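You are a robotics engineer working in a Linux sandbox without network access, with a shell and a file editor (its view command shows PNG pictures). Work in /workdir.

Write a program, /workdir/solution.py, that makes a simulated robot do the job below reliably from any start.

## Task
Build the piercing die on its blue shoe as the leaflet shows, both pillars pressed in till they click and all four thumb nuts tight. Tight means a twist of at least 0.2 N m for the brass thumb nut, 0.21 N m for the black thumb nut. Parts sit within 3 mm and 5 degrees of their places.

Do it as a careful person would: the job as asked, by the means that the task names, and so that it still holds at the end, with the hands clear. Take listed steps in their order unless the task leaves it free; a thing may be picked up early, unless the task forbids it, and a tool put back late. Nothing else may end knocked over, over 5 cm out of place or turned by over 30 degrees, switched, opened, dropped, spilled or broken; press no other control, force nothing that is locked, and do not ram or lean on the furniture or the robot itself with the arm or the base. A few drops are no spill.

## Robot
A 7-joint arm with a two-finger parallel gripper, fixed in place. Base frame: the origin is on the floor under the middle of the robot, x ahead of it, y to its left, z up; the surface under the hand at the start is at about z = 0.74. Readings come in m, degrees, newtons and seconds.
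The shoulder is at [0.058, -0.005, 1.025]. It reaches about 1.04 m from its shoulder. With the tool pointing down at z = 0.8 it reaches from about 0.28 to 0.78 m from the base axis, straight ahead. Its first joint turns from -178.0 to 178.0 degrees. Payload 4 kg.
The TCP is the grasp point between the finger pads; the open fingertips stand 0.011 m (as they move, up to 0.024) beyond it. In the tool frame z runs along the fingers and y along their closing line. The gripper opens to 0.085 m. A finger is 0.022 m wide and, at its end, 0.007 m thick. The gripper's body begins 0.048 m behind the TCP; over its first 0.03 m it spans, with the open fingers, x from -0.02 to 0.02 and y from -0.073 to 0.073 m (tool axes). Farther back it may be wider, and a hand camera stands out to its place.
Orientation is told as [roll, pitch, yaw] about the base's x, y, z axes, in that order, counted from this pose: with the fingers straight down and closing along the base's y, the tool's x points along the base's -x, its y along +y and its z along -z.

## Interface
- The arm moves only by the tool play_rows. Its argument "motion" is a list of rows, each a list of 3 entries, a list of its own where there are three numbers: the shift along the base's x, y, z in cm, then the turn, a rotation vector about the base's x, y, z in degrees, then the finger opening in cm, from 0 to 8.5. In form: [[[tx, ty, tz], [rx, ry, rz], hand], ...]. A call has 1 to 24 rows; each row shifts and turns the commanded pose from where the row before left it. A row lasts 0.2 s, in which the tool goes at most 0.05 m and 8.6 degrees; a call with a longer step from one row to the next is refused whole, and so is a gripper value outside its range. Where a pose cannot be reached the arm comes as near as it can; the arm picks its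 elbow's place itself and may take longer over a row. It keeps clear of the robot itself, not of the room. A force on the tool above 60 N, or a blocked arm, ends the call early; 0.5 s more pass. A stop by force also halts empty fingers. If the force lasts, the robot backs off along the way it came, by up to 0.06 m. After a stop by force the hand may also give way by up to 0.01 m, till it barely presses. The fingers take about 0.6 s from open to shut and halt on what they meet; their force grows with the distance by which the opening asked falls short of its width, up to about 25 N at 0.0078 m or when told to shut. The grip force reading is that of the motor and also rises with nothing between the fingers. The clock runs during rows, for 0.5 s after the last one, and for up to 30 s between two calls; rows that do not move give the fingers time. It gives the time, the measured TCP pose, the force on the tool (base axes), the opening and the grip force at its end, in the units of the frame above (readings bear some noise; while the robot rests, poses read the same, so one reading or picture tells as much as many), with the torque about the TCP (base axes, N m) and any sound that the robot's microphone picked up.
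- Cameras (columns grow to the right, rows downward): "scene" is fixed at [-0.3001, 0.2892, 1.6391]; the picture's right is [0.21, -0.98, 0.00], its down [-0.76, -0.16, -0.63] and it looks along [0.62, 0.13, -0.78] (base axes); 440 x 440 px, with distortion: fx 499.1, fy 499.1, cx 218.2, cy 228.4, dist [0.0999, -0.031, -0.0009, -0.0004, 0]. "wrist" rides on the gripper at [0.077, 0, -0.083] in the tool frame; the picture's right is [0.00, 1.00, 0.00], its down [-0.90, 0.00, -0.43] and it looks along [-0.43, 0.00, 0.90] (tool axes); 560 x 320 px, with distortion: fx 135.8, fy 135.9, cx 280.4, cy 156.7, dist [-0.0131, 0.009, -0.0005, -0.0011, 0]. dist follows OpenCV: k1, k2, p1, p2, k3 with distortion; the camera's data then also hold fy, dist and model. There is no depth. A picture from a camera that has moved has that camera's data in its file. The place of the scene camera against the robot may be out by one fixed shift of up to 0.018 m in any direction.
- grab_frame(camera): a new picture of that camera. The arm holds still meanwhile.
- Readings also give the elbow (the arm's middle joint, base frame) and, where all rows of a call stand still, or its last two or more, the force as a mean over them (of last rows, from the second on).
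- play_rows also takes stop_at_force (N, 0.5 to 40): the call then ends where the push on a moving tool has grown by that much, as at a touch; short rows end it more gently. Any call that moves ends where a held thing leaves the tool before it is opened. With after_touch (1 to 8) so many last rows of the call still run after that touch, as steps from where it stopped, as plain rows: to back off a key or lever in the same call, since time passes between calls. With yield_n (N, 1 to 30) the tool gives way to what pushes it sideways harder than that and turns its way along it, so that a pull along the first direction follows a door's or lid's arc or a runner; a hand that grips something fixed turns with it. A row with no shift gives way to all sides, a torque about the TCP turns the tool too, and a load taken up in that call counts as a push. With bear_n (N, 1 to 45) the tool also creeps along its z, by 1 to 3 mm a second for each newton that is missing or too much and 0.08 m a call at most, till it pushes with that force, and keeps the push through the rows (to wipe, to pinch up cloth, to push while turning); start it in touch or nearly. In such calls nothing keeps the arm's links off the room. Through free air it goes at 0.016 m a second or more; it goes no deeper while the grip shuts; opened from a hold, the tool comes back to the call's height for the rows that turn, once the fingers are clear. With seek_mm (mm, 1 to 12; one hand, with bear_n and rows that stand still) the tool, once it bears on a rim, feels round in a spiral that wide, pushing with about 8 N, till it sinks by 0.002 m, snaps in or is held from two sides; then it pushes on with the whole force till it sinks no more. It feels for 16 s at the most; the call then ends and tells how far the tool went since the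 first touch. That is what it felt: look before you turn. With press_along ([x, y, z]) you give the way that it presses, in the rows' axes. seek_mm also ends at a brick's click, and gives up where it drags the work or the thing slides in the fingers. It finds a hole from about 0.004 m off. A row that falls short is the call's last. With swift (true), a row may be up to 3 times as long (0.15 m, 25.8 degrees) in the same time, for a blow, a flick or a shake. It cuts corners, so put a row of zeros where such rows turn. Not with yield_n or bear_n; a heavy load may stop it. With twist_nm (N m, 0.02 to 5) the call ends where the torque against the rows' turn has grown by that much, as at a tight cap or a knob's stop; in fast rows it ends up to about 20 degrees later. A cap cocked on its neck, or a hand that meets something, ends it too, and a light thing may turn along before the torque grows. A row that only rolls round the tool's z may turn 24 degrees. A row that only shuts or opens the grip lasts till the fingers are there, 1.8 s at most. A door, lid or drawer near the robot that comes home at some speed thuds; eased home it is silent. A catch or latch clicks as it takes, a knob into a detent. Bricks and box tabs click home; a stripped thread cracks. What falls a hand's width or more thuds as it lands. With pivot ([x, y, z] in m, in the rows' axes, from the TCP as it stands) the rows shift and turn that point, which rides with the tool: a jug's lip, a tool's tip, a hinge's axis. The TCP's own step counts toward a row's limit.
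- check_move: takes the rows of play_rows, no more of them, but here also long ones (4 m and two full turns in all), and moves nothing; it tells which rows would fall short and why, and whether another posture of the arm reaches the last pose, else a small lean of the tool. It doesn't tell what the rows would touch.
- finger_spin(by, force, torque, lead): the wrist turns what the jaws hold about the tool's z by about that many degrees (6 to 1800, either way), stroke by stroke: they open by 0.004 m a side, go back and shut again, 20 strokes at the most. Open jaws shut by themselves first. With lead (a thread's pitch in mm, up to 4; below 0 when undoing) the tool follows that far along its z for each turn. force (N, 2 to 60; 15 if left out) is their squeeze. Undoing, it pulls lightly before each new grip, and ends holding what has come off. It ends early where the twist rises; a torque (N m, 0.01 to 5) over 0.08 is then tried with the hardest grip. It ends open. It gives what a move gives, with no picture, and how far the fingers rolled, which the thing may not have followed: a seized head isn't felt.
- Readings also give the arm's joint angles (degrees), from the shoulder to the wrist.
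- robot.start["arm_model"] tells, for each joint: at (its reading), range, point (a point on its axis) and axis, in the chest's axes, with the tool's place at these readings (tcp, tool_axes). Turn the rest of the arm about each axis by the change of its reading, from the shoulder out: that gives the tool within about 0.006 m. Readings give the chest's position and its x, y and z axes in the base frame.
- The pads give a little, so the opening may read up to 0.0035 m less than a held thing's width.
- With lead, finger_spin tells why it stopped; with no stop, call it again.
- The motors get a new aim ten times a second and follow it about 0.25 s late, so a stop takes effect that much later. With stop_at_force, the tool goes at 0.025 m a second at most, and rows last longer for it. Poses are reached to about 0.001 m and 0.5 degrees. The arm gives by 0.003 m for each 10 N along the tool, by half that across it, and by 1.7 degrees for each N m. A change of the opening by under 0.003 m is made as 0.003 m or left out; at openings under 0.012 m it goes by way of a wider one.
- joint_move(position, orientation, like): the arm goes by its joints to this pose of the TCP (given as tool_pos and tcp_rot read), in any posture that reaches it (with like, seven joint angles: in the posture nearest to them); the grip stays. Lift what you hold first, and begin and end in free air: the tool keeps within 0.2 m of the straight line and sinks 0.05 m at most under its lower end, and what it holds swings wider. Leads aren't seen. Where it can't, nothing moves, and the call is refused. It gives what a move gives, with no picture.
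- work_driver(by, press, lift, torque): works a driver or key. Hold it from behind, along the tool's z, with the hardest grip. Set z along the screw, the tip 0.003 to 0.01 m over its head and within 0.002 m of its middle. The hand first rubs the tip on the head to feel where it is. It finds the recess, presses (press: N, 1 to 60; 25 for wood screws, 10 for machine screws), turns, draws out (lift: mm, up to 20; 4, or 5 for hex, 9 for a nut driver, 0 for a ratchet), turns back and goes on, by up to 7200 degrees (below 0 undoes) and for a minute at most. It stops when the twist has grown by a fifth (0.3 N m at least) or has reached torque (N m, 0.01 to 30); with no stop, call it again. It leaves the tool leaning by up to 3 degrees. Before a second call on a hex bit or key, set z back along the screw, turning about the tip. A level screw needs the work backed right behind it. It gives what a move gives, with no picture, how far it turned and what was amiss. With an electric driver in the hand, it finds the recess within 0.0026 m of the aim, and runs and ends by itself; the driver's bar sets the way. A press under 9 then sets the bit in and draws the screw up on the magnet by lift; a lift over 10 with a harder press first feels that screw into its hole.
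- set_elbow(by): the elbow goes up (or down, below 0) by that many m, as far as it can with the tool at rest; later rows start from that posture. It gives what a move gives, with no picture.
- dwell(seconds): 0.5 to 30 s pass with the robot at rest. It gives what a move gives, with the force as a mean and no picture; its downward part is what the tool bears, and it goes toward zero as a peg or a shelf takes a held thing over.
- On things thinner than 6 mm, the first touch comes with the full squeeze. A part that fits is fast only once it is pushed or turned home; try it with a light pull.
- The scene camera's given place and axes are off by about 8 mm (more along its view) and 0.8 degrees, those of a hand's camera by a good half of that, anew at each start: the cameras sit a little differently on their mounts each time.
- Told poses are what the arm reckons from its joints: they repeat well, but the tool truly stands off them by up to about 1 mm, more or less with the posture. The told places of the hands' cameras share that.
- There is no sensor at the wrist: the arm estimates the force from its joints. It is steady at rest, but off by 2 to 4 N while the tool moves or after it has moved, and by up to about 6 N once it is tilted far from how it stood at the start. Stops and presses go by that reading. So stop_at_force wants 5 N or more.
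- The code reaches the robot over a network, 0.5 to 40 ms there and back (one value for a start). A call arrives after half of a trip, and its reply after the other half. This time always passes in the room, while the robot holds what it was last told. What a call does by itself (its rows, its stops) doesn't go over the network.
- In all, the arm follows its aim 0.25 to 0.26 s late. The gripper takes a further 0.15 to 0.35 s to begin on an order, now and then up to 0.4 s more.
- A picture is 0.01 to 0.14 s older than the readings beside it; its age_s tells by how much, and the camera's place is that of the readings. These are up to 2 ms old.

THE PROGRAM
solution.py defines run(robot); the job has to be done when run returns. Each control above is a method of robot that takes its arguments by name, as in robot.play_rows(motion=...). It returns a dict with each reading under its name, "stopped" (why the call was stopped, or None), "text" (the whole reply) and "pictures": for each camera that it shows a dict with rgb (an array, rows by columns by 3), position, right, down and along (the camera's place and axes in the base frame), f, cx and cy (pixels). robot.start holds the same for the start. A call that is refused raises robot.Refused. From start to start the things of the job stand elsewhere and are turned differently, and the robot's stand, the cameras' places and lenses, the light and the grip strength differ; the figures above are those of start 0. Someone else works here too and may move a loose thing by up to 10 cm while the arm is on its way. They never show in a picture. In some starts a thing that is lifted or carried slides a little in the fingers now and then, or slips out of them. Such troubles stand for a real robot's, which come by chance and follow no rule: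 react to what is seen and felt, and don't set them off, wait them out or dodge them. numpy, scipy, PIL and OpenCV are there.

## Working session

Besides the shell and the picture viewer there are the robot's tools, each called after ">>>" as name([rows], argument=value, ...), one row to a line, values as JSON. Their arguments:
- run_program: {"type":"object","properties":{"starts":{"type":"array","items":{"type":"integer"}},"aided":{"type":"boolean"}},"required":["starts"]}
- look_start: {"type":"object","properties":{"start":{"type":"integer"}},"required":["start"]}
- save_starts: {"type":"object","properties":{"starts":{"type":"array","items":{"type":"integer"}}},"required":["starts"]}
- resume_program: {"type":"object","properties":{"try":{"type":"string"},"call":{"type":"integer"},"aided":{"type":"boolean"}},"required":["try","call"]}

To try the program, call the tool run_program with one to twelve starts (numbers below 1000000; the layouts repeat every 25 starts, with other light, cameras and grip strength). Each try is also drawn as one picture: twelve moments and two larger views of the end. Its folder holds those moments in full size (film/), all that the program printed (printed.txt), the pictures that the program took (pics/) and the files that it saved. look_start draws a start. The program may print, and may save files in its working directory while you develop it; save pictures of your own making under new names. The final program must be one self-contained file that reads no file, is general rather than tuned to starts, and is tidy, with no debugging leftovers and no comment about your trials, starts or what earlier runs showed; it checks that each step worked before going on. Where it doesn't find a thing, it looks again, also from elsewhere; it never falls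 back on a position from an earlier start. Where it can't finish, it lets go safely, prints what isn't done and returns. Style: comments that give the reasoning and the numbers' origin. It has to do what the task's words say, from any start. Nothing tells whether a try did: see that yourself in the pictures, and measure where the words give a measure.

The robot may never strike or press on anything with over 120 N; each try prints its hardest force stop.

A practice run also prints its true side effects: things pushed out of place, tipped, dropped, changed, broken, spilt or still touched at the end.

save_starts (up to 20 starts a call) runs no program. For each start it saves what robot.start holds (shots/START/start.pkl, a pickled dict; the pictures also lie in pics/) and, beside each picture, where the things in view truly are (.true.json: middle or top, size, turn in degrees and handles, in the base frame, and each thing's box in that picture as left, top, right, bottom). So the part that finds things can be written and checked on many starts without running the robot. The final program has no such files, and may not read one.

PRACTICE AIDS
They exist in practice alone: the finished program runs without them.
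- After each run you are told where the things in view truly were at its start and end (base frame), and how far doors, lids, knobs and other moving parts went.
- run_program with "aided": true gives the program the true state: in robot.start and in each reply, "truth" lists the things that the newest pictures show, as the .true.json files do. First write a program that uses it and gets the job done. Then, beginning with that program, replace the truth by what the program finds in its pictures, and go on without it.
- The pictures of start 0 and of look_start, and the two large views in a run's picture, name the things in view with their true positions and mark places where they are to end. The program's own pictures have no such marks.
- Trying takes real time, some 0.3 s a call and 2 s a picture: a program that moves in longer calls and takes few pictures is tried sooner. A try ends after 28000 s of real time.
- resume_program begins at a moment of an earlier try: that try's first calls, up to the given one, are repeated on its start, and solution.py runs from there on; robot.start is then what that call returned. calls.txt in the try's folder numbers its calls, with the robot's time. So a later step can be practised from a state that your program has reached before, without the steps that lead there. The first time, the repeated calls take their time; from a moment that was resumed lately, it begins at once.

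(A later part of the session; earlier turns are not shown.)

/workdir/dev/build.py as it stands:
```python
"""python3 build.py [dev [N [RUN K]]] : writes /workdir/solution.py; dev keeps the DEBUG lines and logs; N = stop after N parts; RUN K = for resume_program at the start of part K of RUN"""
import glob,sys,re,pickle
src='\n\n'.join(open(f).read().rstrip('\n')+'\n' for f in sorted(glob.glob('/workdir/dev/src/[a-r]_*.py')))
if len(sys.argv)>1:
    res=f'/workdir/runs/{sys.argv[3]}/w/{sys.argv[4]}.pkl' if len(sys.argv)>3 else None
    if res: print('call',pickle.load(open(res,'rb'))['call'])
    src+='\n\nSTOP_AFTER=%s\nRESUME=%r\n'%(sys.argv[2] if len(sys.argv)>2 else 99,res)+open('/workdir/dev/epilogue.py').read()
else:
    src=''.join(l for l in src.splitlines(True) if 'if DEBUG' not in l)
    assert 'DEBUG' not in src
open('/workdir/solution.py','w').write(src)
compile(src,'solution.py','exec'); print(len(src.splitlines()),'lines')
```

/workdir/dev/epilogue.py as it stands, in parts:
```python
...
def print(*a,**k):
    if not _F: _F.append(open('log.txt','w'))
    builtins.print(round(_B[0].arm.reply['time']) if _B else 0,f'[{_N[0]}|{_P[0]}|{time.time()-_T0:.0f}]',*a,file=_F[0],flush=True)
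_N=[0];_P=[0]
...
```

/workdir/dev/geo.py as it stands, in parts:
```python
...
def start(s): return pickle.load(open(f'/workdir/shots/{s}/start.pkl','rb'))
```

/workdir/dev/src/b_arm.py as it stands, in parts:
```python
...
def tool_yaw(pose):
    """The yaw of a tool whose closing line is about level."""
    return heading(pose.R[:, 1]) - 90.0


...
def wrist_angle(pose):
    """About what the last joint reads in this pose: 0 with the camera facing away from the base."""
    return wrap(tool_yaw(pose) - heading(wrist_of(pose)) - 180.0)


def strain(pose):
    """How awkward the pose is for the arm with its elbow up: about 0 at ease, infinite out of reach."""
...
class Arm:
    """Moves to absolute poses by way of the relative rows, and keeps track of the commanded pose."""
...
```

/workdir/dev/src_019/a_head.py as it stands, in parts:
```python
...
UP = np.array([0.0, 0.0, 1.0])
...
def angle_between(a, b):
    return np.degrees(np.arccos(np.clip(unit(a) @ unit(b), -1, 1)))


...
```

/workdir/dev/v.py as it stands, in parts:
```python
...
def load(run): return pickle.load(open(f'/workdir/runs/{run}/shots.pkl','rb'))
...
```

```bash
cd /workdir; cat dev/epilogue.py; for s in 0 1 3 8; do echo "=== $s"; cut -c1-220 runs/020_start$s/log.txt | tail -45; done
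```

```text
import builtins,pickle,time,traceback,os
DEBUG=True
_T0=time.time(); _B=[]; _F=[]
def print(*a,**k):
    if not _F: _F.append(open('log.txt','w'))
    builtins.print(round(_B[0].arm.reply['time']) if _B else 0,f'[{_N[0]}|{_P[0]}|{time.time()-_T0:.0f}]',*a,file=_F[0],flush=True)
_N=[0];_P=[0]
class Counting:
    def __init__(s,r): s.r=r; s.start=r.start; s.Refused=r.Refused
    def __getattr__(s,k):
        f=getattr(s.r,k)
        def g(**kw):
            _N[0]+=1; out=f(**kw)
            if 'seek_mm' in kw: print('   seek:',out['text'].replace('\n',' | ')[:260])
            if out.get('heard') or (out.get('stopped') and ('left the tool' in out['stopped'] or not any(x in kw for x in('stop_at_force','twist_nm','seek_mm')))): print('   <',k,out.get('heard'),out.get('stopped'))
            return out
        return g
def _dump(t): return t and (t.shape.name,t.pose.p,t.pose.R)
def _wd(w): return w and dict(fixed=[_dump(t) for t in(w.shoe,w.board,w.rack,w.leaflet)],built=[_dump(t) for t in w.built],loose=[_dump(t) for t in w.loose])
def _look(self):
    picture=self.robot.grab_frame(camera='wrist')['pictures']['wrist']
    d=dict(picture); d['read']={k:v for k,v in self.arm.reply.items() if k not in('pictures','truth')}; d['mount']=self.mount; d['wood']=self.wood; d['load']=_dump(self.load)
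    d['world']=_wd(self.world)
    os.makedirs('v',exist_ok=True); pickle.dump(d,open(f'v/{_P[0]}.pkl','wb')); _P[0]+=1
    view=View(picture,self.arm.pose,self.arm.width,self.mount)
    return view if self.wood is None else view.colours(self.wood)
Scout.look=_look
class _Done(Exception): pass
_install=Builder.install
_K=[0]
def _inst(self,seat):
    _K[0]+=1
    if _K[0]<=len(self.world.built): return
    if len(self.world.built)>=STOP_AFTER: raise _Done
    os.makedirs('w',exist_ok=True); pickle.dump(dict(world=_wd(self.world),mount=self.mount,wood=self.wood,call=_N[0]),open(f'w/{len(self.world.built)}.pkl','wb'))
    print('==',len(self.world.built),seat.part.name,(seat.local.p*1000).round()[0]); _install(self,seat)
Builder.install=_inst
_init=Builder.__init__
def _i(self,robot): _init(self,robot); _B.append(self)
Builder.__init__=_i
if RESUME:
    def _learn(self):
        d=pickle.load(open(RESUME,'rb')); W=d['world']; _N[0]=d.get('call',0)
        SH={s.name:s for s in [SHOE,BOARD,RACK,LEAFLET]+[x[0] for x in STEPS]}
        th=lambda d: Thing(SH[d[0]],Pose(d[1],d[2]))
        f=[th(x) for x in W['fixed']]; w=self.world=World(f[0]); w.board,w.rack,w.leaflet=f[1:]
        w.built=[th(x) for x in W['built']]; w.loose=[th(x) for x in W['loose']]; w.map_ground()
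        self.mount,self.wood=d['mount'],d['wood']; self.arm.opening=min(self.arm.width,FULL_OPEN)
    Builder.learn_the_workplace=_learn
_run=run
def run(robot):
    try: _run(Counting(robot))
    except _Done: print('stop')
    except Exception: print(traceback.format_exc()); builtins.print(traceback.format_exc()[-600:])
    print('END'); builtins.print(len(_B[0].world.built) if _B[0].world else None,'built')
=== 0
96 [38|16|115] study die spring -> ('die spring', np.float64(0.18), array([119.7, 105.3,  -4.5]), np.float64(83.4), 90)
118 [46|19|130] study black thumb nut -> ('black thumb nut', np.float64(0.48), array([363.9, 145.6, -24.5]), np.float64(29.0), 84)
118 [46|19|130] == 0 stop pin 0.0
118 [46|19|130] plan stop pin 0.0 0.0 lean 0 0 wrist 21 -7
124 [48|20|133] take [-0.3 -0.5  0. ] joints [ 57.  62. -33.  47.  29.  77.   8.]
129 [52|20|137] grip 0.014 [-0.1  0.3 -0.3]
129 [53|21|137] slide 0.28 0.28 [-2.  0.  4.] 
129 [53|21|137] gauge [ 0.3 -0.   0. ] 0.1 0.69
135 [56|22|144] slide 0.43 0.43 [-3.  0.  4.] 
135 [56|22|144] gauge [-0.5 -0.2  0. ] 0.4 0.77
135 [56|22|144] aim [ 0.2  0.6 -0.6] 0.1 0.91 [np.float64(0.4)]
142 [61|22|152] down 0.7 [-0.1 -0.7] [-1.  1.  1.] stopped in row 6: the force on the tool changed by as much as was asked; the commanded pose now lies on the row's line, as far along as the tool got
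145 [65|23|156] aim [ 0.4  0.3 -0.6] 0.05 0.83 [np.float64(0.0)]
145 [65|23|156] seated 0.49 [-0.5 -0.5 -1. ] 0.0
145 [65|23|156] == 1 die block 0.0
145 [65|23|156] plan die block 0.8 1.0 lean 0 0 wrist 27 85
150 [67|24|159] again die block 0.75 [ 0. -1.  0.]
150 [67|24|159] take [-0.2 -1.1  0. ] joints [ 70.  59. -38.  63.  35.  68.   7.]
155 [71|24|164] grip 0.044 [ 0.3 -0.1 -0.3]
155 [72|25|164] slide 0.74 0.74 [0. 0. 1.] 
155 [72|25|165] gauge [ 0.5 -0.3 -0.1] 0.3 0.83
163 [76|26|172] slide 0.67 0.67 [-1.  0.  1.] 
163 [76|26|172] gauge [ 0.1 -0.3 -0.1] 0.2 0.75
163 [76|26|172] aim [ 0.2 -0.   0.2] 0.02 0.97 [np.float64(0.8)]
171 [81|26|183] down -0.0 [-0.2  0.2] [-1.  3. -3.] stopped in row 6: the force on the tool changed by as much as was asked; the commanded pose now lies on the row's line, as far along as the tool got
175 [85|27|187] aim [-0.4 -0.  -0.1] -0.01 0.86 [np.float64(0.0)]
175 [85|27|187] seated 0.67 [0.5 0.  2. ] 0.0
196 [93|27|217] TROUBLE the arm was held up (out of reach)
205 [98|27|221] TROUBLE the arm was held up (out of reach)
213 [103|27|227] TROUBLE the arm was held up (out of reach)
220 [108|27|231] TROUBLE the arm was held up (out of reach)
228 [113|27|235] TROUBLE the arm was held up (out of reach)
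235 [118|27|240] TROUBLE the arm was held up (out of reach)
242 [123|27|245] TROUBLE the arm was held up (out of reach)
248 [127|27|248] Stopped: die block: the arm was held up (out of reach). Not fitted: die block, die button, die button, die button, stripper plate, brass thumb nut, brass thumb nut, guide pillar, guide pillar, die spring
251 [131|27|250] END
=== 1
90 [38|16|83] study black thumb nut -> ('black thumb nut', np.float64(0.54), array([164.6, 128.1, -15. ]), np.float64(0.0), -76)
90 [38|16|83] == 0 stop pin 0.0
90 [38|16|83] plan stop pin 0.0 0.0 lean 0 0 wrist 21 -7
95 [40|17|87] take [ 0.7 -0.9  0. ] joints [ 58.  61. -33.  48.  29.  77.   8.]
100 [44|17|90] grip 0.0141 [-0.1  0.1 -0.2]
100 [45|18|90] slide 0.26 0.25 [-3.  0.  6.] 
100 [45|18|90] gauge [ 0.9 -0.2 -0. ] 0.1 0.58
107 [48|19|95] slide 0.44 0.43 [-2. -0.  2.] 
107 [48|19|95] gauge [-0.8 -0.   0. ] 1.0 0.79
107 [48|19|95] aim [-0.3  0.2 -0.8] -0.01 0.83 [np.float64(1.1)]
113 [53|19|103] down 0.6 [-0.1 -0.2] [-1. -2.  2.] stopped in row 6: the force on the tool changed by as much as was asked; the commanded pose now lies on the row's line, as far along as the tool got
117 [57|20|107] aim [ 0.1  0.4 -0.6] 0.12 0.83 [np.float64(0.0)]
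117 [57|20|107] seated 0.5 [-0.5 -0.5  0. ] 0.0
117 [57|20|107] == 1 die block 0.0
117 [57|20|110] plan die block 0.0 1.0 lean 0 0 wrist 20 81
121 [59|21|113] again die block 0.65 [ 0. -2.  0.]
121 [59|21|113] take [-0.7 -0.7  0. ] joints [ 64.  51. -36.  80.  32.  59.  -4.]
127 [63|21|118] grip 0.044 [-0.   0.3 -0.1]
127 [64|22|119] slide 0.56 0.57 [ 2.  0. -2.] 
127 [64|22|119] gauge [ 0.5 -0.6  0.3] 0.8 0.87
133 [67|23|126] slide 0.56 0.57 [0. 0. 0.] 
133 [67|23|126] gauge [0.3 0.2 0.2] 0.4 0.82
133 [67|23|126] aim [-0.3  0.2  0.4] -0.01 0.92 [np.float64(1.3)]
141 [72|23|136] down -0.3 [-0.1  0.3] [-2. -2. -4.] stopped in row 6: the force on the tool changed by as much as was asked; the commanded pose now lies on the row's line, as far along as the tool got
145 [76|24|139] aim [-0.4 -0.  -0.6] 0.02 0.85 [np.float64(0.0)]
145 [76|24|140] seated 0.54 [-0.5  0.5  3. ] 0.0
165 [84|24|163] touched [14.8 14.5] False
177 [88|24|182] TROUBLE the arm was held up (out of reach)
187 [93|24|187] TROUBLE the arm was held up (out of reach)
194 [98|24|192] TROUBLE the arm was held up (out of reach)
202 [103|24|196] TROUBLE the arm was held up (out of reach)
209 [108|24|201] TROUBLE the arm was held up (out of reach)
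217 [113|24|206] TROUBLE the arm was held up (out of reach)
224 [118|24|211] TROUBLE the arm was held up (out of reach)
229 [122|24|213] Stopped: die block: the arm was held up (out of reach). Not fitted: die block, die button, die button, die button, stripper plate, brass thumb nut, brass thumb nut, guide pillar, guide pillar, die spring
233 [126|24|215] END
=== 3
183 [90|27|215]    seek: time: 189.1 | tool_pos: [0.5161, -0.0543, 0.8144] | tcp_rot: [0.2, 0.6, 120.2] | wrist_force: [0.2, -0.3, -0.4] | mean force: [-2.22, -2.82, 6.49] | torque: [-0.1, -0.19, 0.24] | width: 0.0152 | 
189 [90|27|215] seek 8.2 [ 1.2 -2.8] stopped in row 3: it sank and bears again, or is held from two sides; the commanded pose is now the measured one
192 [94|28|218] aim [-0.6  0.8  0.3] -0.44 0.77 [np.float64(0.0)]
192 [94|28|218] seated 0.51 [ 0.  -0.5 -1. ] 0.0
192 [94|28|218] == 3 die button 0.0
192 [94|28|219] plan die button 0.0 0.1 lean 0 0 wrist -19 -6
196 [96|29|221] again die button 0.49 [ 1. -1.  0.]
196 [96|29|221] take [ 0.2 -0.4  0. ] joints [-24.  54. -18.  65.  16.  64. -28.]
202 [100|29|226] grip 0.016 [0.3 0.4 0.6]
202 [101|30|227] slide 0.55 0.54 [-2.  0.  4.] 
202 [101|30|227] gauge [0.9 0.1 0. ] 0.0 0.77
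207 [104|31|233] slide 0.44 0.42 [-2.  0.  5.] 
207 [104|31|233] gauge [ 1.2 -0.2  0. ] 0.7 0.64
207 [104|31|233] aim [-0.7  0.5 -0.4] -0.55 0.8 [np.float64(0.4)]
211 [107|31|238] down 19.6 [0.2 0.6] [1. 2. 1.] stopped in row 4: the force on the tool changed by as much as was asked; the commanded pose now lies on the row's line, as far along as the tool got
211 [108|31|253]    seek: time: 218.6 | tool_pos: [0.5187, -0.0802, 0.8198] | tcp_rot: [0.1, 1.1, 165.2] | wrist_force: [-1.5, -0.1, -0.3] | mean force: [0.11, -1.32, 6.4] | torque: [-0.17, -0.24, -0.01] | width: 0.016 |
219 [108|31|253] seek 13.7 [ 6.1 -1.9] stopped in row 3: it sank and bears again, or is held from two sides; the commanded pose is now the measured one
219 [109|31|297]    seek: time: 235.7 | tool_pos: [0.52, -0.0838, 0.8169] | tcp_rot: [0.2, 1.2, 163.7] | wrist_force: [-5.0, -3.0, 9.4] | mean force: [-1.28, 0.81, 6.06] | torque: [-0.33, -0.15, 0.04] | width: 0.0152 | g
236 [109|31|297] seek 10.8 [ 7.4 -5.5] None
240 [113|32|301] aim [0.5 0.3 0. ] -0.11 0.79 [np.float64(0.0)]
240 [113|32|301] seated 0.54 [0.5 0.5 1. ] 0.0
240 [113|32|301] == 4 die button 26.0
240 [113|32|301] plan die button 0.0 0.1 lean 0 0 wrist -23 -48
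243 [115|33|303] again die button 0.5 [0. 0. 0.]
243 [115|33|303] take [-0.3  0.9  0. ] joints [-46.  28. -10. 118.   8.  34. -30.]
249 [119|33|307] grip 0.016 [ 0.1 -0.  -0.7]
249 [120|34|308] slide 0.51 0.47 [-3.  0.  6.] 
249 [120|34|308] gauge [-0.3  0.1  0. ] 0.0 0.61
256 [123|35|314] slide 0.44 0.37 [-3.  0.  7.] SLID
256 [123|35|314] gauge [-3.5  0.3  6.5] 0.3 0.77
256 [123|35|314] aim [0.5 0.3 0. ] -0.05 0.68 [np.float64(0.6)]
262 [128|35|318] down 10.4 [ 0.1 -0.1] [ 0.  0. -1.] None
265 [132|36|321] aim [ 0.7 -0.1  0.2] 0.09 0.66 [np.float64(0.0)]
265 [132|36|321] seated 0.41 [-0.5 -0.5 11. ] 0.0
276 [136|36|334] touched [13.9] False
287 [140|36|349] touched [14.1] False
287 [140|36|349] TROUBLE it is not home
296 [145|36|353] TROUBLE the arm was held up (out of reach)
304 [150|36|357] TROUBLE the arm was held up (out of reach)
312 [155|36|361] TROUBLE the arm was held up (out of reach)
319 [160|36|365] TROUBLE the arm was held up (out of reach)
327 [165|36|369] TROUBLE the arm was held up (out of reach)
334 [170|36|374] TROUBLE the arm was held up (out of reach)
339 [174|36|376] Stopped: die button: the arm was held up (out of reach). Not fitted: die button, stripper plate, brass thumb nut, brass thumb nut, guide pillar, guide pillar, die spring, die spring, punch holder, pierci
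343 [178|36|378] END
=== 8
98 [37|16|107] study stripper plate -> ('stripper plate', np.float64(0.57), array([-397.3,  -75.1,  -15.5]), np.float64(0.0), 14)
102 [38|16|110] Stopped: the arm was held up (out of reach). Not fitted: stop pin, die block, die button, die button, die button, stripper plate, brass thumb nut, brass thumb nut, guide pillar, guide pillar, die spring, 
108 [42|16|114] END
```

```bash
cd /workdir; ls runs/020_start0; head -c 1500 runs/020_start0/calls.txt; echo; sed -n 84,100p runs/020_start0/calls.txt | cut -c1-600; echo; sed -n 36,42p runs/020_start8/calls.txt | cut -c1-900
```

```text
calls.txt
film
film.png
log.txt
pics
printed.txt
solution.py
v
w
1 0.0 s grab_frame
2 8.3 s joint_move
3 8.3 s grab_frame
4 14.4 s play_rows
5 14.4 s grab_frame
6 17.9 s play_rows
7 17.9 s grab_frame
8 21.8 s play_rows
9 21.8 s grab_frame
10 25.7 s play_rows
11 25.7 s grab_frame
12 29.4 s play_rows
13 33.1 s play_rows
14 34.4 s play_rows
15 39.1 s play_rows
16 39.1 s grab_frame
17 42.4 s play_rows
18 42.4 s grab_frame
19 46.1 s play_rows
20 46.1 s grab_frame
21 49.5 s play_rows
22 49.5 s grab_frame
23 52.6 s play_rows
24 52.6 s grab_frame
25 56.1 s play_rows
26 56.1 s grab_frame
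27 59.3 s play_rows
28 59.3 s grab_frame
29 62.8 s play_rows
30 62.8 s grab_frame
31 85.0 s play_rows
32 85.7 s play_rows
33 85.7 s grab_frame
34 90.5 s play_rows
35 90.5 s grab_frame
36 95.8 s play_rows
37 96.5 s play_rows
38 96.5 s grab_frame
39 103.5 s play_rows
40 106.4 s play_rows
41 106.4 s grab_frame
42 111.4 s play_rows
43 111.4 s grab_frame
44 116.9 s play_rows
45 118.4 s play_rows
46 118.4 s grab_frame
47 124.1 s play_rows
48 124.1 s grab_frame
49 125.2 s play_rows
50 126.9 s play_rows
51 128.2 s play_rows
52 129.3 s play_rows
53 129.3 s grab_frame
54 131.1 s play_rows
55 135.4 s play_rows
56 135.4 s grab_frame
57 136.6 s play_rows
58 137.7 s play_rows
59 139.4 s play_rows
60 140.1 s play_rows
61 142.0 s play_rows
62 143.1 s play_rows
63 144.0 s play_rows
64 145.3 s play_rows
65 145.3 s grab_frame
66 149.7 s play_rows
67 149.7 s grab_frame
68 150.8 s play_rows
69 152.7 s play_rows
70 154.0 s play_rows
71 155.1 s play_rows
72 155.1 s grab_frame
73 156.9 s 
84 174.9 s play_rows
85 174.9 s grab_frame
86 178.7 s play_rows
87 181.0 s play_rows
88 184.0 s play_rows
89 185.3 s play_rows
90 187.6 s play_rows
91 189.8 s play_rows
92 195.1 s play_rows
93 196.4 s play_rows
94 197.1 s play_rows
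95 198.2 s play_rows
96 200.5 s play_rows
97 202.3 s joint_move
98 205.2 s play_rows
99 205.9 s play_rows
100 206.6 s play_rows

36 97.8 s play_rows
37 97.8 s grab_frame
38 102.4 s play_rows
39 103.1 s play_rows
40 103.8 s play_rows
41 104.7 s play_rows
42 108.5 s joint_move
```

```bash
cd /workdir; cat dev/src/c_view.py dev/src/e_fit.py
```

```text
# ---------------------------------------------------------------------------------------------
# Pictures
# ---------------------------------------------------------------------------------------------


def box_corners(x, y, z):
    return np.array([[a, b, c] for a in x for b in y for c in z], float)


def finger_boxes(width):
    """Boxes (x, y and z range, tool frame) round one finger and its links, from the data sheet
    and the hand camera's own view of them."""
    inner, tip = width / 2, fingertip(width)
    return [((-0.011, 0.011), (inner, inner + 0.0075), (tip - 0.019, tip)),
            ((-0.011, 0.011), (inner, inner + 0.014), (tip - 0.042, tip - 0.019)),
            ((-0.0195, 0.0195), (inner + 0.001, inner + 0.014), (-0.05, tip - 0.038)),
            ((-0.0135, 0.0135), (inner + 0.014, inner + 0.031), (tip - 0.058, tip - 0.043)),
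            ((-0.008, 0.008), (inner + 0.014, min(inner + 0.05, 0.073)), (-0.05, tip - 0.056)),
            ((-0.02, 0.02), (0.0, 0.063 + 0.12 * width), (-0.095, -0.05))]


class View:
    """One picture with its camera. `mount` corrects the told data of the hand camera: its place
    (3), its turn (3), its focal length and the middle of its picture (2)."""

    def __init__(self, picture, tool=None, width=FULL_OPEN, mount=np.zeros(9)):
        self.rgb = np.array(picture["rgb"][..., :3], np.float32)
        u, _, vt = np.linalg.svd(np.array([picture["right"], picture["down"], picture["along"]], float).T)
        self.told = Pose(picture["position"], u @ vt)
        self.lens = np.array([picture["f"], picture.get("fy", picture["f"]), picture["cx"], picture["cy"]], float)
        self.dist = np.array(picture.get("dist", np.zeros(5)), float)
        self.tool, self.width, self.layers = tool, width, {}
        self.size = np.array(self.rgb.shape[1::-1])
        self.remount(mount)

    def remount(self, mount):
        self.mount, self.camera = mount, self.told.nudged(mount[:6])
        self.focal, self.centre = self.lens[:2] + mount[6], self.lens[2:] + mount[7:]
        self.__dict__.pop("free", None)
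        return self

    def free(self):
        """1 where the gripper hides nothing."""
        free = np.zeros(self.rgb.shape[:2], np.uint8)
        free[2:-2, 2:-2] = 1
        if self.tool is not None:
            for x, y, z in finger_boxes(self.width):
                for side in (1, -1):
                    corners = self.project(self.tool(box_corners(x, side * np.array(y), z)))
                    cv2.fillConvexPoly(free, cv2.convexHull(np.clip(corners, -2e3, 2e3).round().astype(np.int32)), 0)
            free[int(self.centre[1] + 0.68 * self.focal[1]):] = 0
        return cv2.erode(free, np.ones((3, 3), np.uint8))

    def project(self, points):
        q = (np.asarray(points, float) - self.camera.p) @ self.camera.R
        x, y = np.moveaxis(q[..., :2] / np.maximum(q[..., 2:], 1e-3), -1, 0)
        k1, k2, p1, p2 = self.dist[:4]
        # The lens polynomial folds back far outside the picture, so it is held there.
        r2 = np.minimum(x * x + y * y, 1.2 * np.sum((self.size / 2 / self.focal) ** 2))
        gain = 1 + k1 * r2 + k2 * r2 * r2 + np.clip(2 * (p1 * y + p2 * x), -0.1, 0.1)
        return np.stack([x * gain + p2 * r2, y * gain + p1 * r2], -1) * self.focal + self.centre

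    def rays(self, pixels):
        matrix = np.array([[self.focal[0], 0, self.centre[0]], [0, self.focal[1], self.centre[1]], [0, 0, 1]])
        xy = cv2.undistortPoints(np.asarray(pixels, float).reshape(-1, 1, 2), matrix, self.dist)[:, 0]
        return unit(np.c_[xy, np.ones(len(xy))] @ self.camera.R.T)

    def onto(self, pixels, z):
        """Where the pixels' rays meet the level plane at z."""
        rays = self.rays(pixels)
        return self.camera.p + rays * ((z - self.camera.p[2]) / np.minimum(rays[:, 2:], -1e-3))

    def sample(self, pixels, image=None, how=cv2.INTER_LINEAR):
        """The image's values at the pixels (the picture's own by default)."""
        image = self.rgb if image is None else image
        grid = np.clip(pixels, -1e4, 1e4).astype(np.float32)
        count = grid.size // 2
        # remap wants a map of fewer than 32767 rows and columns.
        rows = np.resize(grid, (count // 1024 + 1, 1024, 2))
        values = cv2.remap(image, rows, None, how).reshape((-1,) + image.shape[2:])
        return values[:count].reshape(grid.shape[:-1] + image.shape[2:])

    def slopes(self):
        """The colour structure tensor (xx, xy, yy), relative to the brightness around."""
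        smooth = cv2.GaussianBlur(self.rgb, (0, 0), 0.6)
        scale = 8 * (cv2.GaussianBlur(self.rgb.mean(2), (0, 0), 2)[..., None] + 25)
        dx, dy = cv2.Sobel(smooth, -1, 1, 0) / scale, cv2.Sobel(smooth, -1, 0, 1) / scale
        return np.dstack([(dx * dx).sum(2), (dx * dy).sum(2), (dy * dy).sum(2)])

    def tint(self):
        """log(red / green) and log(green / blue), which are the same in light and shade, and log(green)."""
        logs = np.log(cv2.GaussianBlur(self.rgb, (0, 0), 0.7) + 8)
        return np.dstack([logs[..., :2] - logs[..., 1:], logs[..., 1]])

    def colours(self, wood):
        """Tells the materials apart by their tint against that of the board, which takes out the
        camera's colour cast. The two ratios differ from the board's by about: table -0.06 -0.11,
        rack 0.07 0.03, steel -0.18 -0.3, black -0.21 -0.39, blue -0.4 -0.57, brass 0 0.3, red 0.7 -0.2."""
        red, yellow, light = np.moveaxis(self.tint - wood, -1, 0)
        pale = -(red + yellow)
        blue = ramp(pale, 0.72, 0.85)
        grey = ramp(pale, 0.28, 0.4) * (1 - blue)
        self.layers = {"red": ramp(red, 0.25, 0.45), "brass": ramp(yellow - 0.5 * red, 0.08, 0.22), "blue": blue,
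                       "grey": grey, "black": grey * ramp(-light, 0.15, 0.4), "board": ramp(-pale, -0.12, -0.06),
                       "rack": ramp(red, 0.02, 0.06) * ramp(-red, -0.3, -0.2)}
        return self

    def clear_of(self, things):
        """1 where none of the things is in the picture."""
        clear = np.ones(self.rgb.shape[:2], np.uint8)
        for thing in things:
            for solid in thing.shape.solids:
                points = thing.pose(np.vstack([rim_of(solid, z) for z in np.linspace(*solid[5:], 5)]))
                points = points[(points - self.camera.p) @ self.camera.axis > 0.01]
                if len(points):
                    cv2.fillConvexPoly(clear, cv2.convexHull(self.project(points).round().astype(np.int32)), 0)
        return cv2.erode(clear, np.ones((3, 3), np.uint8))

    def sees(self, pixels):
        return self.sample(pixels, self.free, cv2.INTER_NEAREST) > 0

    def pixel_size(self, point):
        return np.linalg.norm(point - self.camera.p) / self.focal[0]


class Grid:
    """A level map: cell (row, column) lies at frame([column, row] * cell - half)."""

    def __init__(self, frame, half, cell):
        self.frame, self.cell = frame, cell
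        self.half = np.round(np.array(half) / cell) * cell
        x, y = (np.arange(-h, h + cell / 2, cell) for h in self.half)
        self.local = np.stack(np.meshgrid(x, y), -1)

    def points(self, z):
        points = self.local @ self.frame.R[:, :2].T + self.frame.p
        points[..., 2] = z
        return points

    def at(self, column_row, z):
        return self.frame(np.r_[np.array(column_row) * self.cell - self.half, 0.0]) * [1, 1, 0] + z * UP

    def warp(self, view, image, z):
        """The image as if it were painted on the level plane at z, and where that is in view."""
        pixels = view.project(self.points(z))
        return view.sample(pixels, image), view.sees(pixels)

    def fuse(self, views, images, z):
        """One map from several views; each place comes from those that see it most from above."""
        total, weights = 0.0, 1e-20
        for view, image in zip(views, images):
            values, seen = self.warp(view, image, z)
            weight = seen * unit(view.camera.p - self.points(z))[..., 2] ** 16
            total, weights = total + values * weight, weights + weight
        return (total / weights).astype(np.float32)


def ramp(value, low, high):
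    return np.clip((value - low) / (high - low), 0, 1).astype(np.float32)


def blueness(rgb):
    """Above 0 on blue paint, about -0.05 on steel and -0.25 on wood, whatever the brightness."""
    return (rgb[..., 2] - rgb[..., 0]) / (rgb.sum(-1) + 20)


def best_matches(grid, z, layer, paint, reach, yaws, count=1):
    """Slides a pattern over a map. paint(x, y) gives its weights in the thing's own axes, out to
    reach. Returns the poses and scores of the best matches that lie apart from each other."""
    steps = np.arange(-int(reach / grid.cell), int(reach / grid.cell) + 1) * grid.cell
    u, v = np.meshgrid(steps, steps)
    scores = np.array([cv2.filter2D(layer, -1, paint(c * u + s * v, c * v - s * u).astype(np.float32),
                                    borderType=cv2.BORDER_CONSTANT) for c, s, _ in map(bearing, yaws)])
    best, matches = scores.max(0), []
    for _ in range(count):
        _, score, _, cell = cv2.minMaxLoc(best)
        matches.append((level(grid.at(cell, z), grid.frame.yaw + yaws[scores[:, cell[1], cell[0]].argmax()]), score))
        cv2.circle(best, cell, int(np.clip(0.5 * reach, 0.012, 0.03) / grid.cell), -1.0, -1)
    return matches


def mean_over(mask):
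    return mask / max(mask.sum(), 1)


def inside(x, y, length, width, margin=0.0):
    return (np.abs(x) < length / 2 + margin) & (np.abs(y) < width / 2 + margin)
# ---------------------------------------------------------------------------------------------
# Fitting shapes to the edges in pictures
# ---------------------------------------------------------------------------------------------

NO_SHIFT = np.zeros((1, 3))


class Edges:
    """The edges of a thing in one view, each paired with the nearest step in colour."""

    def __init__(self, view, thing, radius, others=()):
        self.view = view
        eye = view.camera.p
        points, tangents, visible = thing.shape.outline(thing.pose.inv()(eye)[None])
        points, tangents = points[0, visible[0]], tangents[visible[0]]
        world = thing.pose(points)
        pixels = view.project(world)
        along = view.project(thing.pose(points + 0.1 * MM * tangents)) - pixels
        # An edge that points at the camera has no direction in the picture.
        keep = view.sees(pixels) & (np.linalg.norm(along, axis=1) * view.pixel_size(thing.middle) > 0.03 * MM)
        for other in others:
            if other is not thing and keep.any():
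                keep &= ~other.hides(eye, world + unit(eye - world) * MM)
        self.expected = int(keep.sum())
        points, pixels, normals = points[keep], pixels[keep], unit(along[keep])[:, ::-1] * [1, -1]
        offsets, found = self.steps(view, pixels, normals, radius)
        self.points, self.normals = points[found], normals[found]
        self.pixels = (pixels + offsets[:, None] * normals)[found]

    @staticmethod
    def steps(view, pixels, normals, radius):
        """How far along each normal the colour changes fastest, and whether that is a clear step."""
        if not len(pixels):
            return np.zeros(0), np.zeros(0, bool)
        s = np.arange(-radius - 1, radius + 1.01, 0.25)
        profile = view.sample(pixels[:, None] + s[:, None] * normals[:, None], how=cv2.INTER_CUBIC)
        slope = cv2.GaussianBlur(np.linalg.norm(profile[:, 4:] - profile[:, :-4], axis=2), (5, 1), 1.2)
        s = s[3:-3]
        before, here, after = slope[:, :-2], slope[:, 1:-1], slope[:, 2:]
        peaks = np.where((here >= before) & (here > after), here * np.exp(-0.5 * (s / radius) ** 2), 0)
        best = np.arange(len(pixels)), peaks.argmax(1)
        a, b, c = before[best], here[best], after[best]
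        offsets = s[best[1]] + 0.25 * np.clip((a - c) / (2 * (a - 2 * b + c) - 1e-9), -1, 1)
        # The grain of the wood changes a pixel by up to about 6 % from its neighbour.
        return offsets, (peaks[best] > 0) & (b > 3 + 0.08 * profile.mean((1, 2)))

    def misses(self, pose):
        """In pixels, across the edges."""
        return np.sum((self.view.project(pose(self.points)) - self.pixels) * self.normals, 1)


def evidence(view, thing, shifts, others):
    """For each shift of the thing, sums and counts over its edge points in sight: how well they lie
    on steps in colour that run their way, and how much of its colour is just inside and just
    outside of its outline."""
    eye, own = view.camera.p, thing.pose.inv()(view.camera.p)
    points, tangents, visible = thing.shape.outline(own[None])
    points, tangents = points[0, visible[0]], tangents[visible[0]]
    keep = np.ones(len(points), bool)
    for other in others:
        keep &= ~other.hides(eye, thing.pose(points + unit(own - points) * 2 * MM))
    points, tangents = points[keep], tangents[keep]
    tx, ty = unit(view.project(thing.pose(points + 0.1 * MM * tangents)) - view.project(thing.pose(points))).T
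    pixels = view.project(thing.pose(points) + shifts[:, None])
    xx, xy, yy = np.moveaxis(view.sample(pixels, view.slopes), -1, 0)
    across = np.sqrt(np.maximum((ty * ty - tx * tx) * (xx - yy) - 4 * tx * ty * xy, 0))
    seen = view.sees(pixels)
    sums = [(np.sum(seen * across / (across + 0.1), 1), seen.sum(1))]
    if thing.shape.colour not in view.layers:
        return np.array(sums + [np.zeros_like(sums[0])] * 2)
    aside = unit(np.cross(tangents, own - points)) * 1.5 * view.pixel_size(thing.middle)
    beside = np.stack([points + aside, points - aside])
    covered = thing.shape.blocks(own, own + 3 * (beside - own), 0.0)
    on_outline = covered[0] != covered[1]
    for side in (covered & on_outline, ~covered & on_outline):
        values = view.sample(view.project(thing.pose(beside[side]) + shifts[:, None]), view.layers[thing.shape.colour])
        weights = seen[:, np.nonzero(side)[1]]
        sums.append((np.sum(values * weights, 1), weights.sum(1)))
    return np.array(sums)


def search(things, views, shifts, others=(), ground=None):
    """The best of the things (poses of one shape), each tried with all the shifts, and its score:
    about 0.6 for a thing that is there, under 0.3 for none. With a ground, they rest on it."""
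    best = (things[0], -1.0)
    for thing in things if views else ():
        moves = shifts if ground is None else ground.rest(thing, shifts)
        # What is hidden is worked out once, in the middle of the shifts.
        central = moves[np.linalg.norm(shifts, axis=1).argmin()]
        thing = Thing(thing.shape, thing.pose.shifted(central))
        sums, counts = np.sum([evidence(view, thing, moves - central, others) for view in views], 0).swapaxes(0, 1)
        edge, within, without = sums / (counts + 0.1 * counts.max(1, keepdims=True) + 3)
        scores = 0.7 * edge + 0.3 * (within - without) if counts[1].any() else edge
        if scores.max() > best[1]:
            best = (Thing(thing.shape, thing.pose.shifted(moves[scores.argmax()] - central)), scores.max())
    return best


def lattice(reach, step, heights=(0.0,)):
    """Level shifts within reach."""
    steps = np.arange(-round(reach / step), round(reach / step) + 1) * step
    shifts = box_corners(steps, steps, heights)
    return shifts[np.hypot(shifts[:, 0], shifts[:, 1]) < reach + step / 2]


def solve(misses, slack, start, radius):
    """Robust least squares for a step whose parts are expected to be within slack (0: fixed)."""
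    free = slack > 0

    def spread(x):
        step = np.zeros(len(slack))
        step[free] = x * slack[free]
        return step

    def residuals(x):
        scaled = misses(spread(x)) / (radius / 5)
        return np.r_[np.sign(scaled) * np.sqrt(np.log1p(scaled ** 2)), x]

    return spread(least_squares(residuals, start[free] / slack[free], max_nfev=12).x)


def slack_of(shift_mm, turn_degrees):
    return np.r_[np.broadcast_to(shift_mm, 3) * MM, np.radians(np.broadcast_to(turn_degrees, 3))]


def refine(thing, views, slack, others=(), radii=(3, 2, 1.5), axes=None):
    """Fits the thing's pose to the views; it may move by about slack in the given axes (its own by
    default). Returns the pose and the share of its edges that lie within 0.7 px of a step."""
    axes = axes or Pose(thing.middle, thing.pose.R)
    carried = axes.inv() @ thing.pose
    step, pose = np.zeros(6), thing.pose
    for radius in radii:
        edges = [Edges(view, Thing(thing.shape, pose), radius, [o for o in others if o is not thing])
                 for view in views]
        step = solve(lambda x: np.concatenate([e.misses(axes.nudged(x) @ carried) for e in edges]),
                     slack, step, radius)
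        pose = axes.nudged(step) @ carried
    close = sum(np.sum(np.abs(e.misses(pose)) < 0.7) for e in edges)
    return pose, close / max(sum(e.expected for e in edges), 8)


def calibrate(shoe, views):
    """Fits the shoe's place (its height is known) and the hand camera's mount together, and
    returns the mount. The mount turns with the hand and the shoe does not, so views from
    several sides tell the two apart."""
    def misses(x):
        shoe.pose = start.nudged(x[:6])
        for view in views:
            view.remount(x[6:])
        return np.concatenate([e.misses(shoe.pose) for e in edges])

    slack = np.r_[slack_of((20, 20, 0), (0, 0, 10)), slack_of(5, 1), 1, 1, 1]
    start, step = shoe.pose, np.r_[np.zeros(6), views[0].mount]
    # Until the mount is known, the shoe seems to be somewhere else in each view.
    seeming = [search([shoe], [view], lattice(0.024, 0.002, np.arange(-4, 5) * 0.003))[0] for view in views]
    edges = [Edges(view, Thing(SHOE, refine(guess, [view], slack_of(4, 1))[0]), 1.5)
             for view, guess in zip(views, seeming)]
    for radius in (30, 8, 3, 1.5, 1.5):
        step = solve(misses, slack, step, radius)
        misses(step)
        if radius <= 3:
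            edges = [Edges(view, shoe, 1.5) for view in views]
    return step[6:]
```

```bash
cd /workdir; cat >> dev/epilogue.py <<'EOF'
_play=Arm.play
def _pl(self,poses,trust=0.35,**o):
    j0=np.round(self.joints); ok=_play(self,poses,trust,**o)
    if not ok and not self.stopped:
        f=lambda p:(p.p.round(3).tolist(),round(tool_yaw(p)),round(angle_between(p.axis,-UP)),round(wrist_angle(p)),round(strain(p),1))
        print('   SHORT',len(poses),'from',j0,'to',np.round(self.joints),'want',f(poses[-1]),'got',f(self.pose),self.reply['text'].replace('\n',' | ')[:900])
        pickle.dump([(p.p,p.R) for p in poses],open(f'short{_N[0]}.pkl','wb'))
    return ok
Arm.play=_pl
EOF
python3 - <<'EOF'
import pickle
d=pickle.load(open('/workdir/shots/0/start.pkl','rb'))
print(d.keys())
import pprint; pprint.pprint(d['arm_model'])
EOF
python3 dev/build.py dev 2
```

```text
dict_keys(['stopped', 'text', 'time', 'tool_pos', 'tcp_rot', 'wrist_force', 'torque', 'width', 'grip_force', 'joint angles', 'elbow', 'chest position', 'chest axes', 'pictures', 'arm_model'])
{'at': [-27.31, 23.2, -64.25, 90.99, 21.18, 79.17, 140.87],
 'axis': [[0.0, 0.0, 1.0],
          [0.4588, 0.8886, 0.0],
          [-0.3501, 0.1808, -0.9191],
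          [-0.5363, 0.7658, 0.3549],
          [-0.7618, -0.6202, 0.187],
          [-0.6314, 0.7755, -0.0001],
          [-0.0008, -0.0006, 1.0]],
 'point': [[0.06, 0.0, -0.1284],
           [0.0575, -0.0048, 0.0],
           [0.1283, -0.0485, 0.1934],
           [0.1985, -0.0816, 0.389],
           [0.3539, 0.0525, 0.3523],
           [0.4344, 0.1184, 0.3325],
           [0.4345, 0.1186, 0.165]],
 'range': [[-175.0, 175.0],
           [-126.0, 126.0],
           [-175.0, 175.0],
           [2.0, 145.0],
           [-175.0, 175.0],
           [-117.0, 117.0],
           [-175.0, 175.0]],
 'slides': [False, False, False, False, False, False, False],
 'tcp': [0.4346, 0.1187, 0.023],
 'tool_axes': [[-1.0, -0.0004, -0.0008],
               [-0.0004, 1.0, 0.0006],
               [0.0008, 0.0006, -1.0]]}
1978 lines
```

>>> run_program(starts=[0,1,8])

```text
start 0: the program ran to its end; ended at 266 s after 135 calls; force stops 0; side effects: none; picture: runs/021_start0/film.png
truly, at the start (base frame, m): die spring middle [0.554, 0.414, 0.779], turned 138.0 degrees; die spring middle [0.662, 0.174, 0.779], turned 73.0 degrees; die block middle [0.09, 0.631, 0.76], turned -66.0 degrees; stripper plate middle [0.073, 0.524, 0.758], turned -54.0 degrees; punch holder middle [0.252, 0.308, 0.775], turned -55.0 degrees; shank plate middle [0.48, 0.197, 0.779], turned 15.0 degrees; stop pin middle [0.301, 0.612, 0.785], turned -45.0 degrees; die button middle [0.561, 0.298, 0.76], turned -165.0 degrees; piercing punch middle [0.152, 0.661, 0.785], turned -45.0 degrees; die button middle [0.304, 0.352, 0.76], turned -65.0 degrees; piercing punch middle [0.194, 0.619, 0.785], turned -45.0 degrees; die button middle [0.699, 0.276, 0.76], turned 59.0 degrees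; piercing punch middle [0.237, 0.576, 0.785], turned -45.0 degrees; guide pillar middle [0.205, 0.707, 0.825], turned -45.0 degrees; guide pillar middle [0.255, 0.658, 0.825], turned -45.0 degrees; brass thumb nut middle [0.556, 0.062, 0.759], turned 163.0 degrees
truly, at the end (base frame, m): die spring middle [0.554, 0.414, 0.779], turned 138.0 degrees; die spring middle [0.662, 0.174, 0.779], turned 73.0 degrees; die block middle [0.385, 0.414, 0.782], turned -45.0 degrees; stripper plate middle [0.073, 0.524, 0.758], turned -54.0 degrees; punch holder middle [0.252, 0.308, 0.775], turned -55.0 degrees; shank plate middle [0.48, 0.197, 0.779], turned 15.0 degrees; stop pin middle [0.408, 0.437, 0.777], turned -89.0 degrees; die button middle [0.561, 0.298, 0.76], turned -166.0 degrees; piercing punch middle [0.152, 0.661, 0.785], turned -45.0 degrees; die button middle [0.304, 0.352, 0.76], turned -65.0 degrees; piercing punch middle [0.194, 0.619, 0.785], turned -45.0 degrees; die button middle [0.699, 0.277, 0.76], turned 59.0 degrees; piercing punch middle [0.237, 0.576, 0.785], turned -45.0 degrees; guide pillar middle [0.205, 0.707, 0.825], turned -45.0 degrees; guide pillar middle [0.255, 0.658, 0.825], turned -45.0 degrees; brass thumb nut middle [0.557, 0.062, 0.759], turned 163.0 degrees
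1 built

start 1: the program ran to its end; ended at 245 s after 130 calls; force stops 0; side effects: none; picture: runs/021_start1/film.png
truly, at the start (base frame, m): die spring middle [0.426, 0.242, 0.779], turned -126.0 degrees; die spring middle [0.67, 0.293, 0.779], turned -33.0 degrees; die block middle [0.134, 0.525, 0.76], turned -77.0 degrees; stripper plate middle [0.045, 0.461, 0.758], turned -64.0 degrees; punch holder middle [0.274, 0.274, 0.775], turned 121.0 degrees; shank plate middle [0.441, 0.1, 0.779], turned 121.0 degrees; stop pin middle [0.301, 0.612, 0.785], turned -45.0 degrees; die button middle [0.54, 0.409, 0.76], turned -73.0 degrees; piercing punch middle [0.152, 0.661, 0.785], turned -45.0 degrees; die button middle [0.712, 0.209, 0.76], turned -10.0 degrees; piercing punch middle [0.194, 0.619, 0.785], turned -45.0 degrees; die button middle [0.571, 0.186, 0.76], turned 168.0 degrees; piercing punch middle [0.237, 0.576, 0.785], turned -45.0 degrees; guide pillar middle [0.205, 0.707, 0.825], turned -45.0 degrees; guide pillar middle [0.255, 0.658, 0.825], turned -45.0 degrees; brass thumb nut middle [0.529, 0.048, 0.759], turned 93.0 degrees
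truly, at the end (base frame, m): die spring middle [0.426, 0.242, 0.779], turned -126.0 degrees; die spring middle [0.67, 0.293, 0.779], turned -33.0 degrees; die block middle [0.386, 0.414, 0.782], turned -45.0 degrees; stripper plate middle [0.045, 0.461, 0.758], turned -64.0 degrees; punch holder middle [0.274, 0.274, 0.775], turned 121.0 degrees; shank plate middle [0.441, 0.1, 0.779], turned 121.0 degrees; stop pin middle [0.408, 0.436, 0.777], turned -89.0 degrees; die button middle [0.54, 0.409, 0.76], turned -73.0 degrees; piercing punch middle [0.152, 0.661, 0.785], turned -45.0 degrees; die button middle [0.712, 0.209, 0.76], turned -10.0 degrees; piercing punch middle [0.195, 0.619, 0.785], turned -45.0 degrees; die button middle [0.571, 0.186, 0.76], turned 168.0 degrees; piercing punch middle [0.237, 0.576, 0.785], turned -45.0 degrees; guide pillar middle [0.205, 0.707, 0.825], turned -45.0 degrees; guide pillar middle [0.255, 0.658, 0.825], turned -45.0 degrees; brass thumb nut middle [0.529, 0.048, 0.759], turned 93.0 degrees
1 built

start 8: the program ran to its end; ended at 111 s after 42 calls; force stops 0; side effects: none; picture: runs/021_start8/film.png
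truly, at the start (base frame, m): die spring middle [0.559, -0.28, 0.779], turned 19.0 degrees; die spring middle [0.641, -0.232, 0.779], turned -3.0 degrees; die block middle [0.347, 0.25, 0.76], turned 175.0 degrees; stripper plate middle [0.44, 0.367, 0.758], turned 5.0 degrees; punch holder middle [0.332, 0.061, 0.775], turned 94.0 degrees; shank plate middle [0.384, -0.317, 0.779], turned 100.0 degrees; stop pin middle [0.595, 0.17, 0.785], turned -90.0 degrees; die button middle [0.664, -0.332, 0.748], turned 90.0 degrees; piercing punch middle [0.525, 0.31, 0.785], turned -90.0 degrees; die button middle [0.528, -0.224, 0.76], turned -175.0 degrees; piercing punch middle [0.525, 0.25, 0.785], turned -90.0 degrees; die button middle [0.413, -0.079, 0.76], turned -90.0 degrees; piercing punch middle [0.525, 0.19, 0.785], turned -90.0 degrees; guide pillar middle [0.595, 0.305, 0.825], turned -90.0 degrees; guide pillar middle [0.595, 0.235, 0.825], turned -90.0 degrees; brass thumb nut middle [0.459, 0.127, 0.759], turned 129.0 degrees
truly, at the end (base frame, m): die spring middle [0.559, -0.28, 0.779], turned 19.0 degrees; die spring middle [0.641, -0.232, 0.779], turned -3.0 degrees; die block middle [0.347, 0.25, 0.76], turned 175.0 degrees; stripper plate middle [0.44, 0.367, 0.758], turned 5.0 degrees; punch holder middle [0.332, 0.061, 0.775], turned 94.0 degrees; shank plate middle [0.384, -0.317, 0.779], turned 100.0 degrees; stop pin middle [0.595, 0.17, 0.785], turned -90.0 degrees; die button middle [0.664, -0.332, 0.748], turned 90.0 degrees; piercing punch middle [0.525, 0.31, 0.785], turned -90.0 degrees; die button middle [0.528, -0.224, 0.76], turned -175.0 degrees; piercing punch middle [0.525, 0.25, 0.785], turned -90.0 degrees; die button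 middle [0.413, -0.079, 0.76], turned -90.0 degrees; piercing punch middle [0.525, 0.19, 0.785], turned -90.0 degrees; guide pillar middle [0.595, 0.305, 0.825], turned -90.0 degrees; guide pillar middle [0.595, 0.235, 0.825], turned -90.0 degrees; brass thumb nut middle [0.459, 0.127, 0.759], turned 129.0 degrees
0 built
```

```bash
cd /workdir; for s in 0 1 8; do echo "=== $s"; grep -A0 SHORT runs/021_start$s/log.txt | head -3 | sed 's/np.float64//g' | cut -c1-1100; done
```

```text
=== 0
209 [96|27|180]    SHORT 25 from [ 42.  45. -23.  85.  20.  54. -26.] to [ 43.  46. -22.  86.  20.  52. -26.] want ([0.36, 0.44, 0.804], -135, 0, -11, (0.0)) got ([0.361, 0.437, 0.814], -135, 0, -10, (0.0)) time: 209.0 | tool_pos: [0.3614, 0.4374, 0.8138] | tcp_rot: [0.1, 0.1, -134.8] | wrist_force: [-1.1, -4.7, 18.4] | torque: [-0.46, 0.02, 0.05] | width: 0.0 | grip_force: 15.0 | joint angles: [42.6, 46.5, -22.2, 85.9, 20.5, 51.7, -26.2] | elbow: [0.2871, 0.2011, 1.3159] | joints allow a turn about the tool's z of: [210.0, -230.0] | chest position: [-0.0001, -0.0005, 1.0246] | chest axes: [[1.0, 0.0, 0.0002], [0.0, 1.0, 0.0004], [-0.0002, -0.0004, 1.0]]
210 [97|27|182]    SHORT 4 from [ 43.  46. -22.  86.  20.  52. -26.] to [ 42.  45. -23.  85.  20.  54. -26.] want ([0.361, 0.437, 0.844], -135, 0, -10, (0.0)) got ([0.36, 0.439, 0.835], -135, 0, -11, (0.0)) time: 210.3 | tool_pos: [0.3597, 0.4392, 0.8349] | tcp_rot: [0.0, 0.0, -134.8] | wrist_force: [-0.4, 1.2, -2.4] | mean force: [-0.18, 1.04, -2.48] | torque: [-0.21, -0.06, -0.01] | width: 0.0 | grip_force: 19.5 | joint angles: [42.4, 44.7, -22.8, 84.9, 19.6, 54.3, -25.6] | elbow: [0.2808, 0.1941, 1.326] | joints allow a turn about the tool's z of: [210.0, -230.0] | chest position: [0.0001, -0.0001, 1.0246] | chest axes: [[1.0, 0.0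, 0.0], [0.0, 1.0, 0.0], [0.0, 0.0, 1.0]]
--
=== 1
188 [91|24|166]    SHORT 25 from [ 35.  44. -22.  87.  20.  52. -19.] to [ 35.  46. -22.  88.  20.  50. -19.] want ([0.409, 0.39, 0.801], -135, 0, -4, (0.0)) got ([0.408, 0.391, 0.814], -135, 0, -4, (0.0)) time: 187.7 | tool_pos: [0.4085, 0.3909, 0.8143] | tcp_rot: [-0.1, 0.2, -135.1] | wrist_force: [-6.9, -2.8, 20.4] | torque: [-0.02, 0.14, 0.11] | width: 0.0 | grip_force: 25.2 | joint angles: [35.3, 45.5, -21.8, 87.7, 20.0, 50.5, -19.1] | elbow: [0.3071, 0.1679, 1.3211] | joints allow a turn about the tool's z of: [220.0, -230.0] | chest position: [-0.0002, -0.0002, 1.0249] | chest axes: [[1.0, 0.0, 0.0004], [0.0, 1.0, 0.0003], [-0.0004, -0.0003, 1.0]]
189 [92|24|168]    SHORT 4 from [ 35.  46. -22.  88.  20.  50. -19.] to [ 35.  44. -22.  87.  19.  53. -18.] want ([0.408, 0.391, 0.844], -135, 0, -4, (0.0)) got ([0.41, 0.389, 0.833], -135, 0, -3, (0.0)) time: 189.0 | tool_pos: [0.4102, 0.389, 0.8326] | tcp_rot: [0.0, 0.0, -135.2] | wrist_force: [0.1, -0.5, 0.3] | mean force: [-0.04, -0.47, 0.46] | torque: [-0.03, 0.05, 0.0] | width: 0.0 | grip_force: 26.7 | joint angles: [34.9, 44.0, -22.3, 86.8, 19.2, 53.1, -18.3] | elbow: [0.3021, 0.1612, 1.3289] | joints allow a turn about the tool's z of: [220.0, -220.0] | chest position: [0.0002, 0.0001, 1.0249] | chest axes: [[1.0, 0.0, 0.0], [0.0, 1.0, 0.0], [0.0, 0.0, 1.0]]
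--
=== 8
105 [38|16|81]    SHORT 41 from [ 41.  67. -39.  51.  46. 100.  17.] to [ 34.  66.   2.  26.   4. 118.  13.] want ([0.633, -0.247, 0.847], 60, 30, -83, (0.0)) got ([0.533, 0.28, 0.923], -136, 29, 10, inf) time: 105.1 | tool_pos: [0.5332, 0.2798, 0.9231] | tcp_rot: [0.2, -29.2, -136.1] | wrist_force: [-1.1, 0.0, -0.4] | torque: [-0.11, -0.18, 0.08] | width: 0.0852 | grip_force: 0.2 | joint angles: [33.9, 65.5, 2.5, 25.5, 4.0, 117.6, 12.6] | elbow: [0.381, 0.2091, 1.1989] | out of reach, approached as far as the arm can: row 12 (row 12: joint 6 at its end (1 is at the shoulder); short by 0.02 m and 7.0 degrees) | joints allow a turn about the tool's z of: [190.0, -160.0] | chest position: [0.0002, -0.0, 1.0249] | chest axes: [[1.0, 0.0, 0.0], [0.0, 1.0, 0.0], [0.0, 0.0, 1.0]]
--
107 [41|16|82]    SHORT 4 from [ 34.  66.   2.  26.   4. 118.  13.] to [ 36.  64.  12.  27.  -3. 118.  15.] want ([0.522, 0.272, 0.983], -136, 29, 10, inf) got ([0.529, 0.278, 0.938], -136, 29, 10, inf) time: 107.4 | tool_pos: [0.5292, 0.2778, 0.9384] | tcp_rot: [0.1, -28.8, -136.0] | wrist_force: [-0.2, 0.7, -0.3] | torque: [0.26, -0.18, -0.11] | width: 0.0852 | grip_force: 0.1 | joint angles: [35.9, 63.5, 11.9, 27.2, -3.3, 117.8, 15.4] | elbow: [0.369, 0.217, 1.212] | out of reach, approached as far as the arm can: row 2 (row 2: joint 6 at its end (1 is at the shoulder); short by 0.015 m and 0.0 degrees) | joints allow a turn about the tool's z of: [190.0, -160.0] | chest position: [0.0002, -0.0, 1.0249] | chest axes: [[1.0, 0.0, 0.0], [0.0, 1.0, 0.0], [0.0, 0.0, 1.0]]
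```

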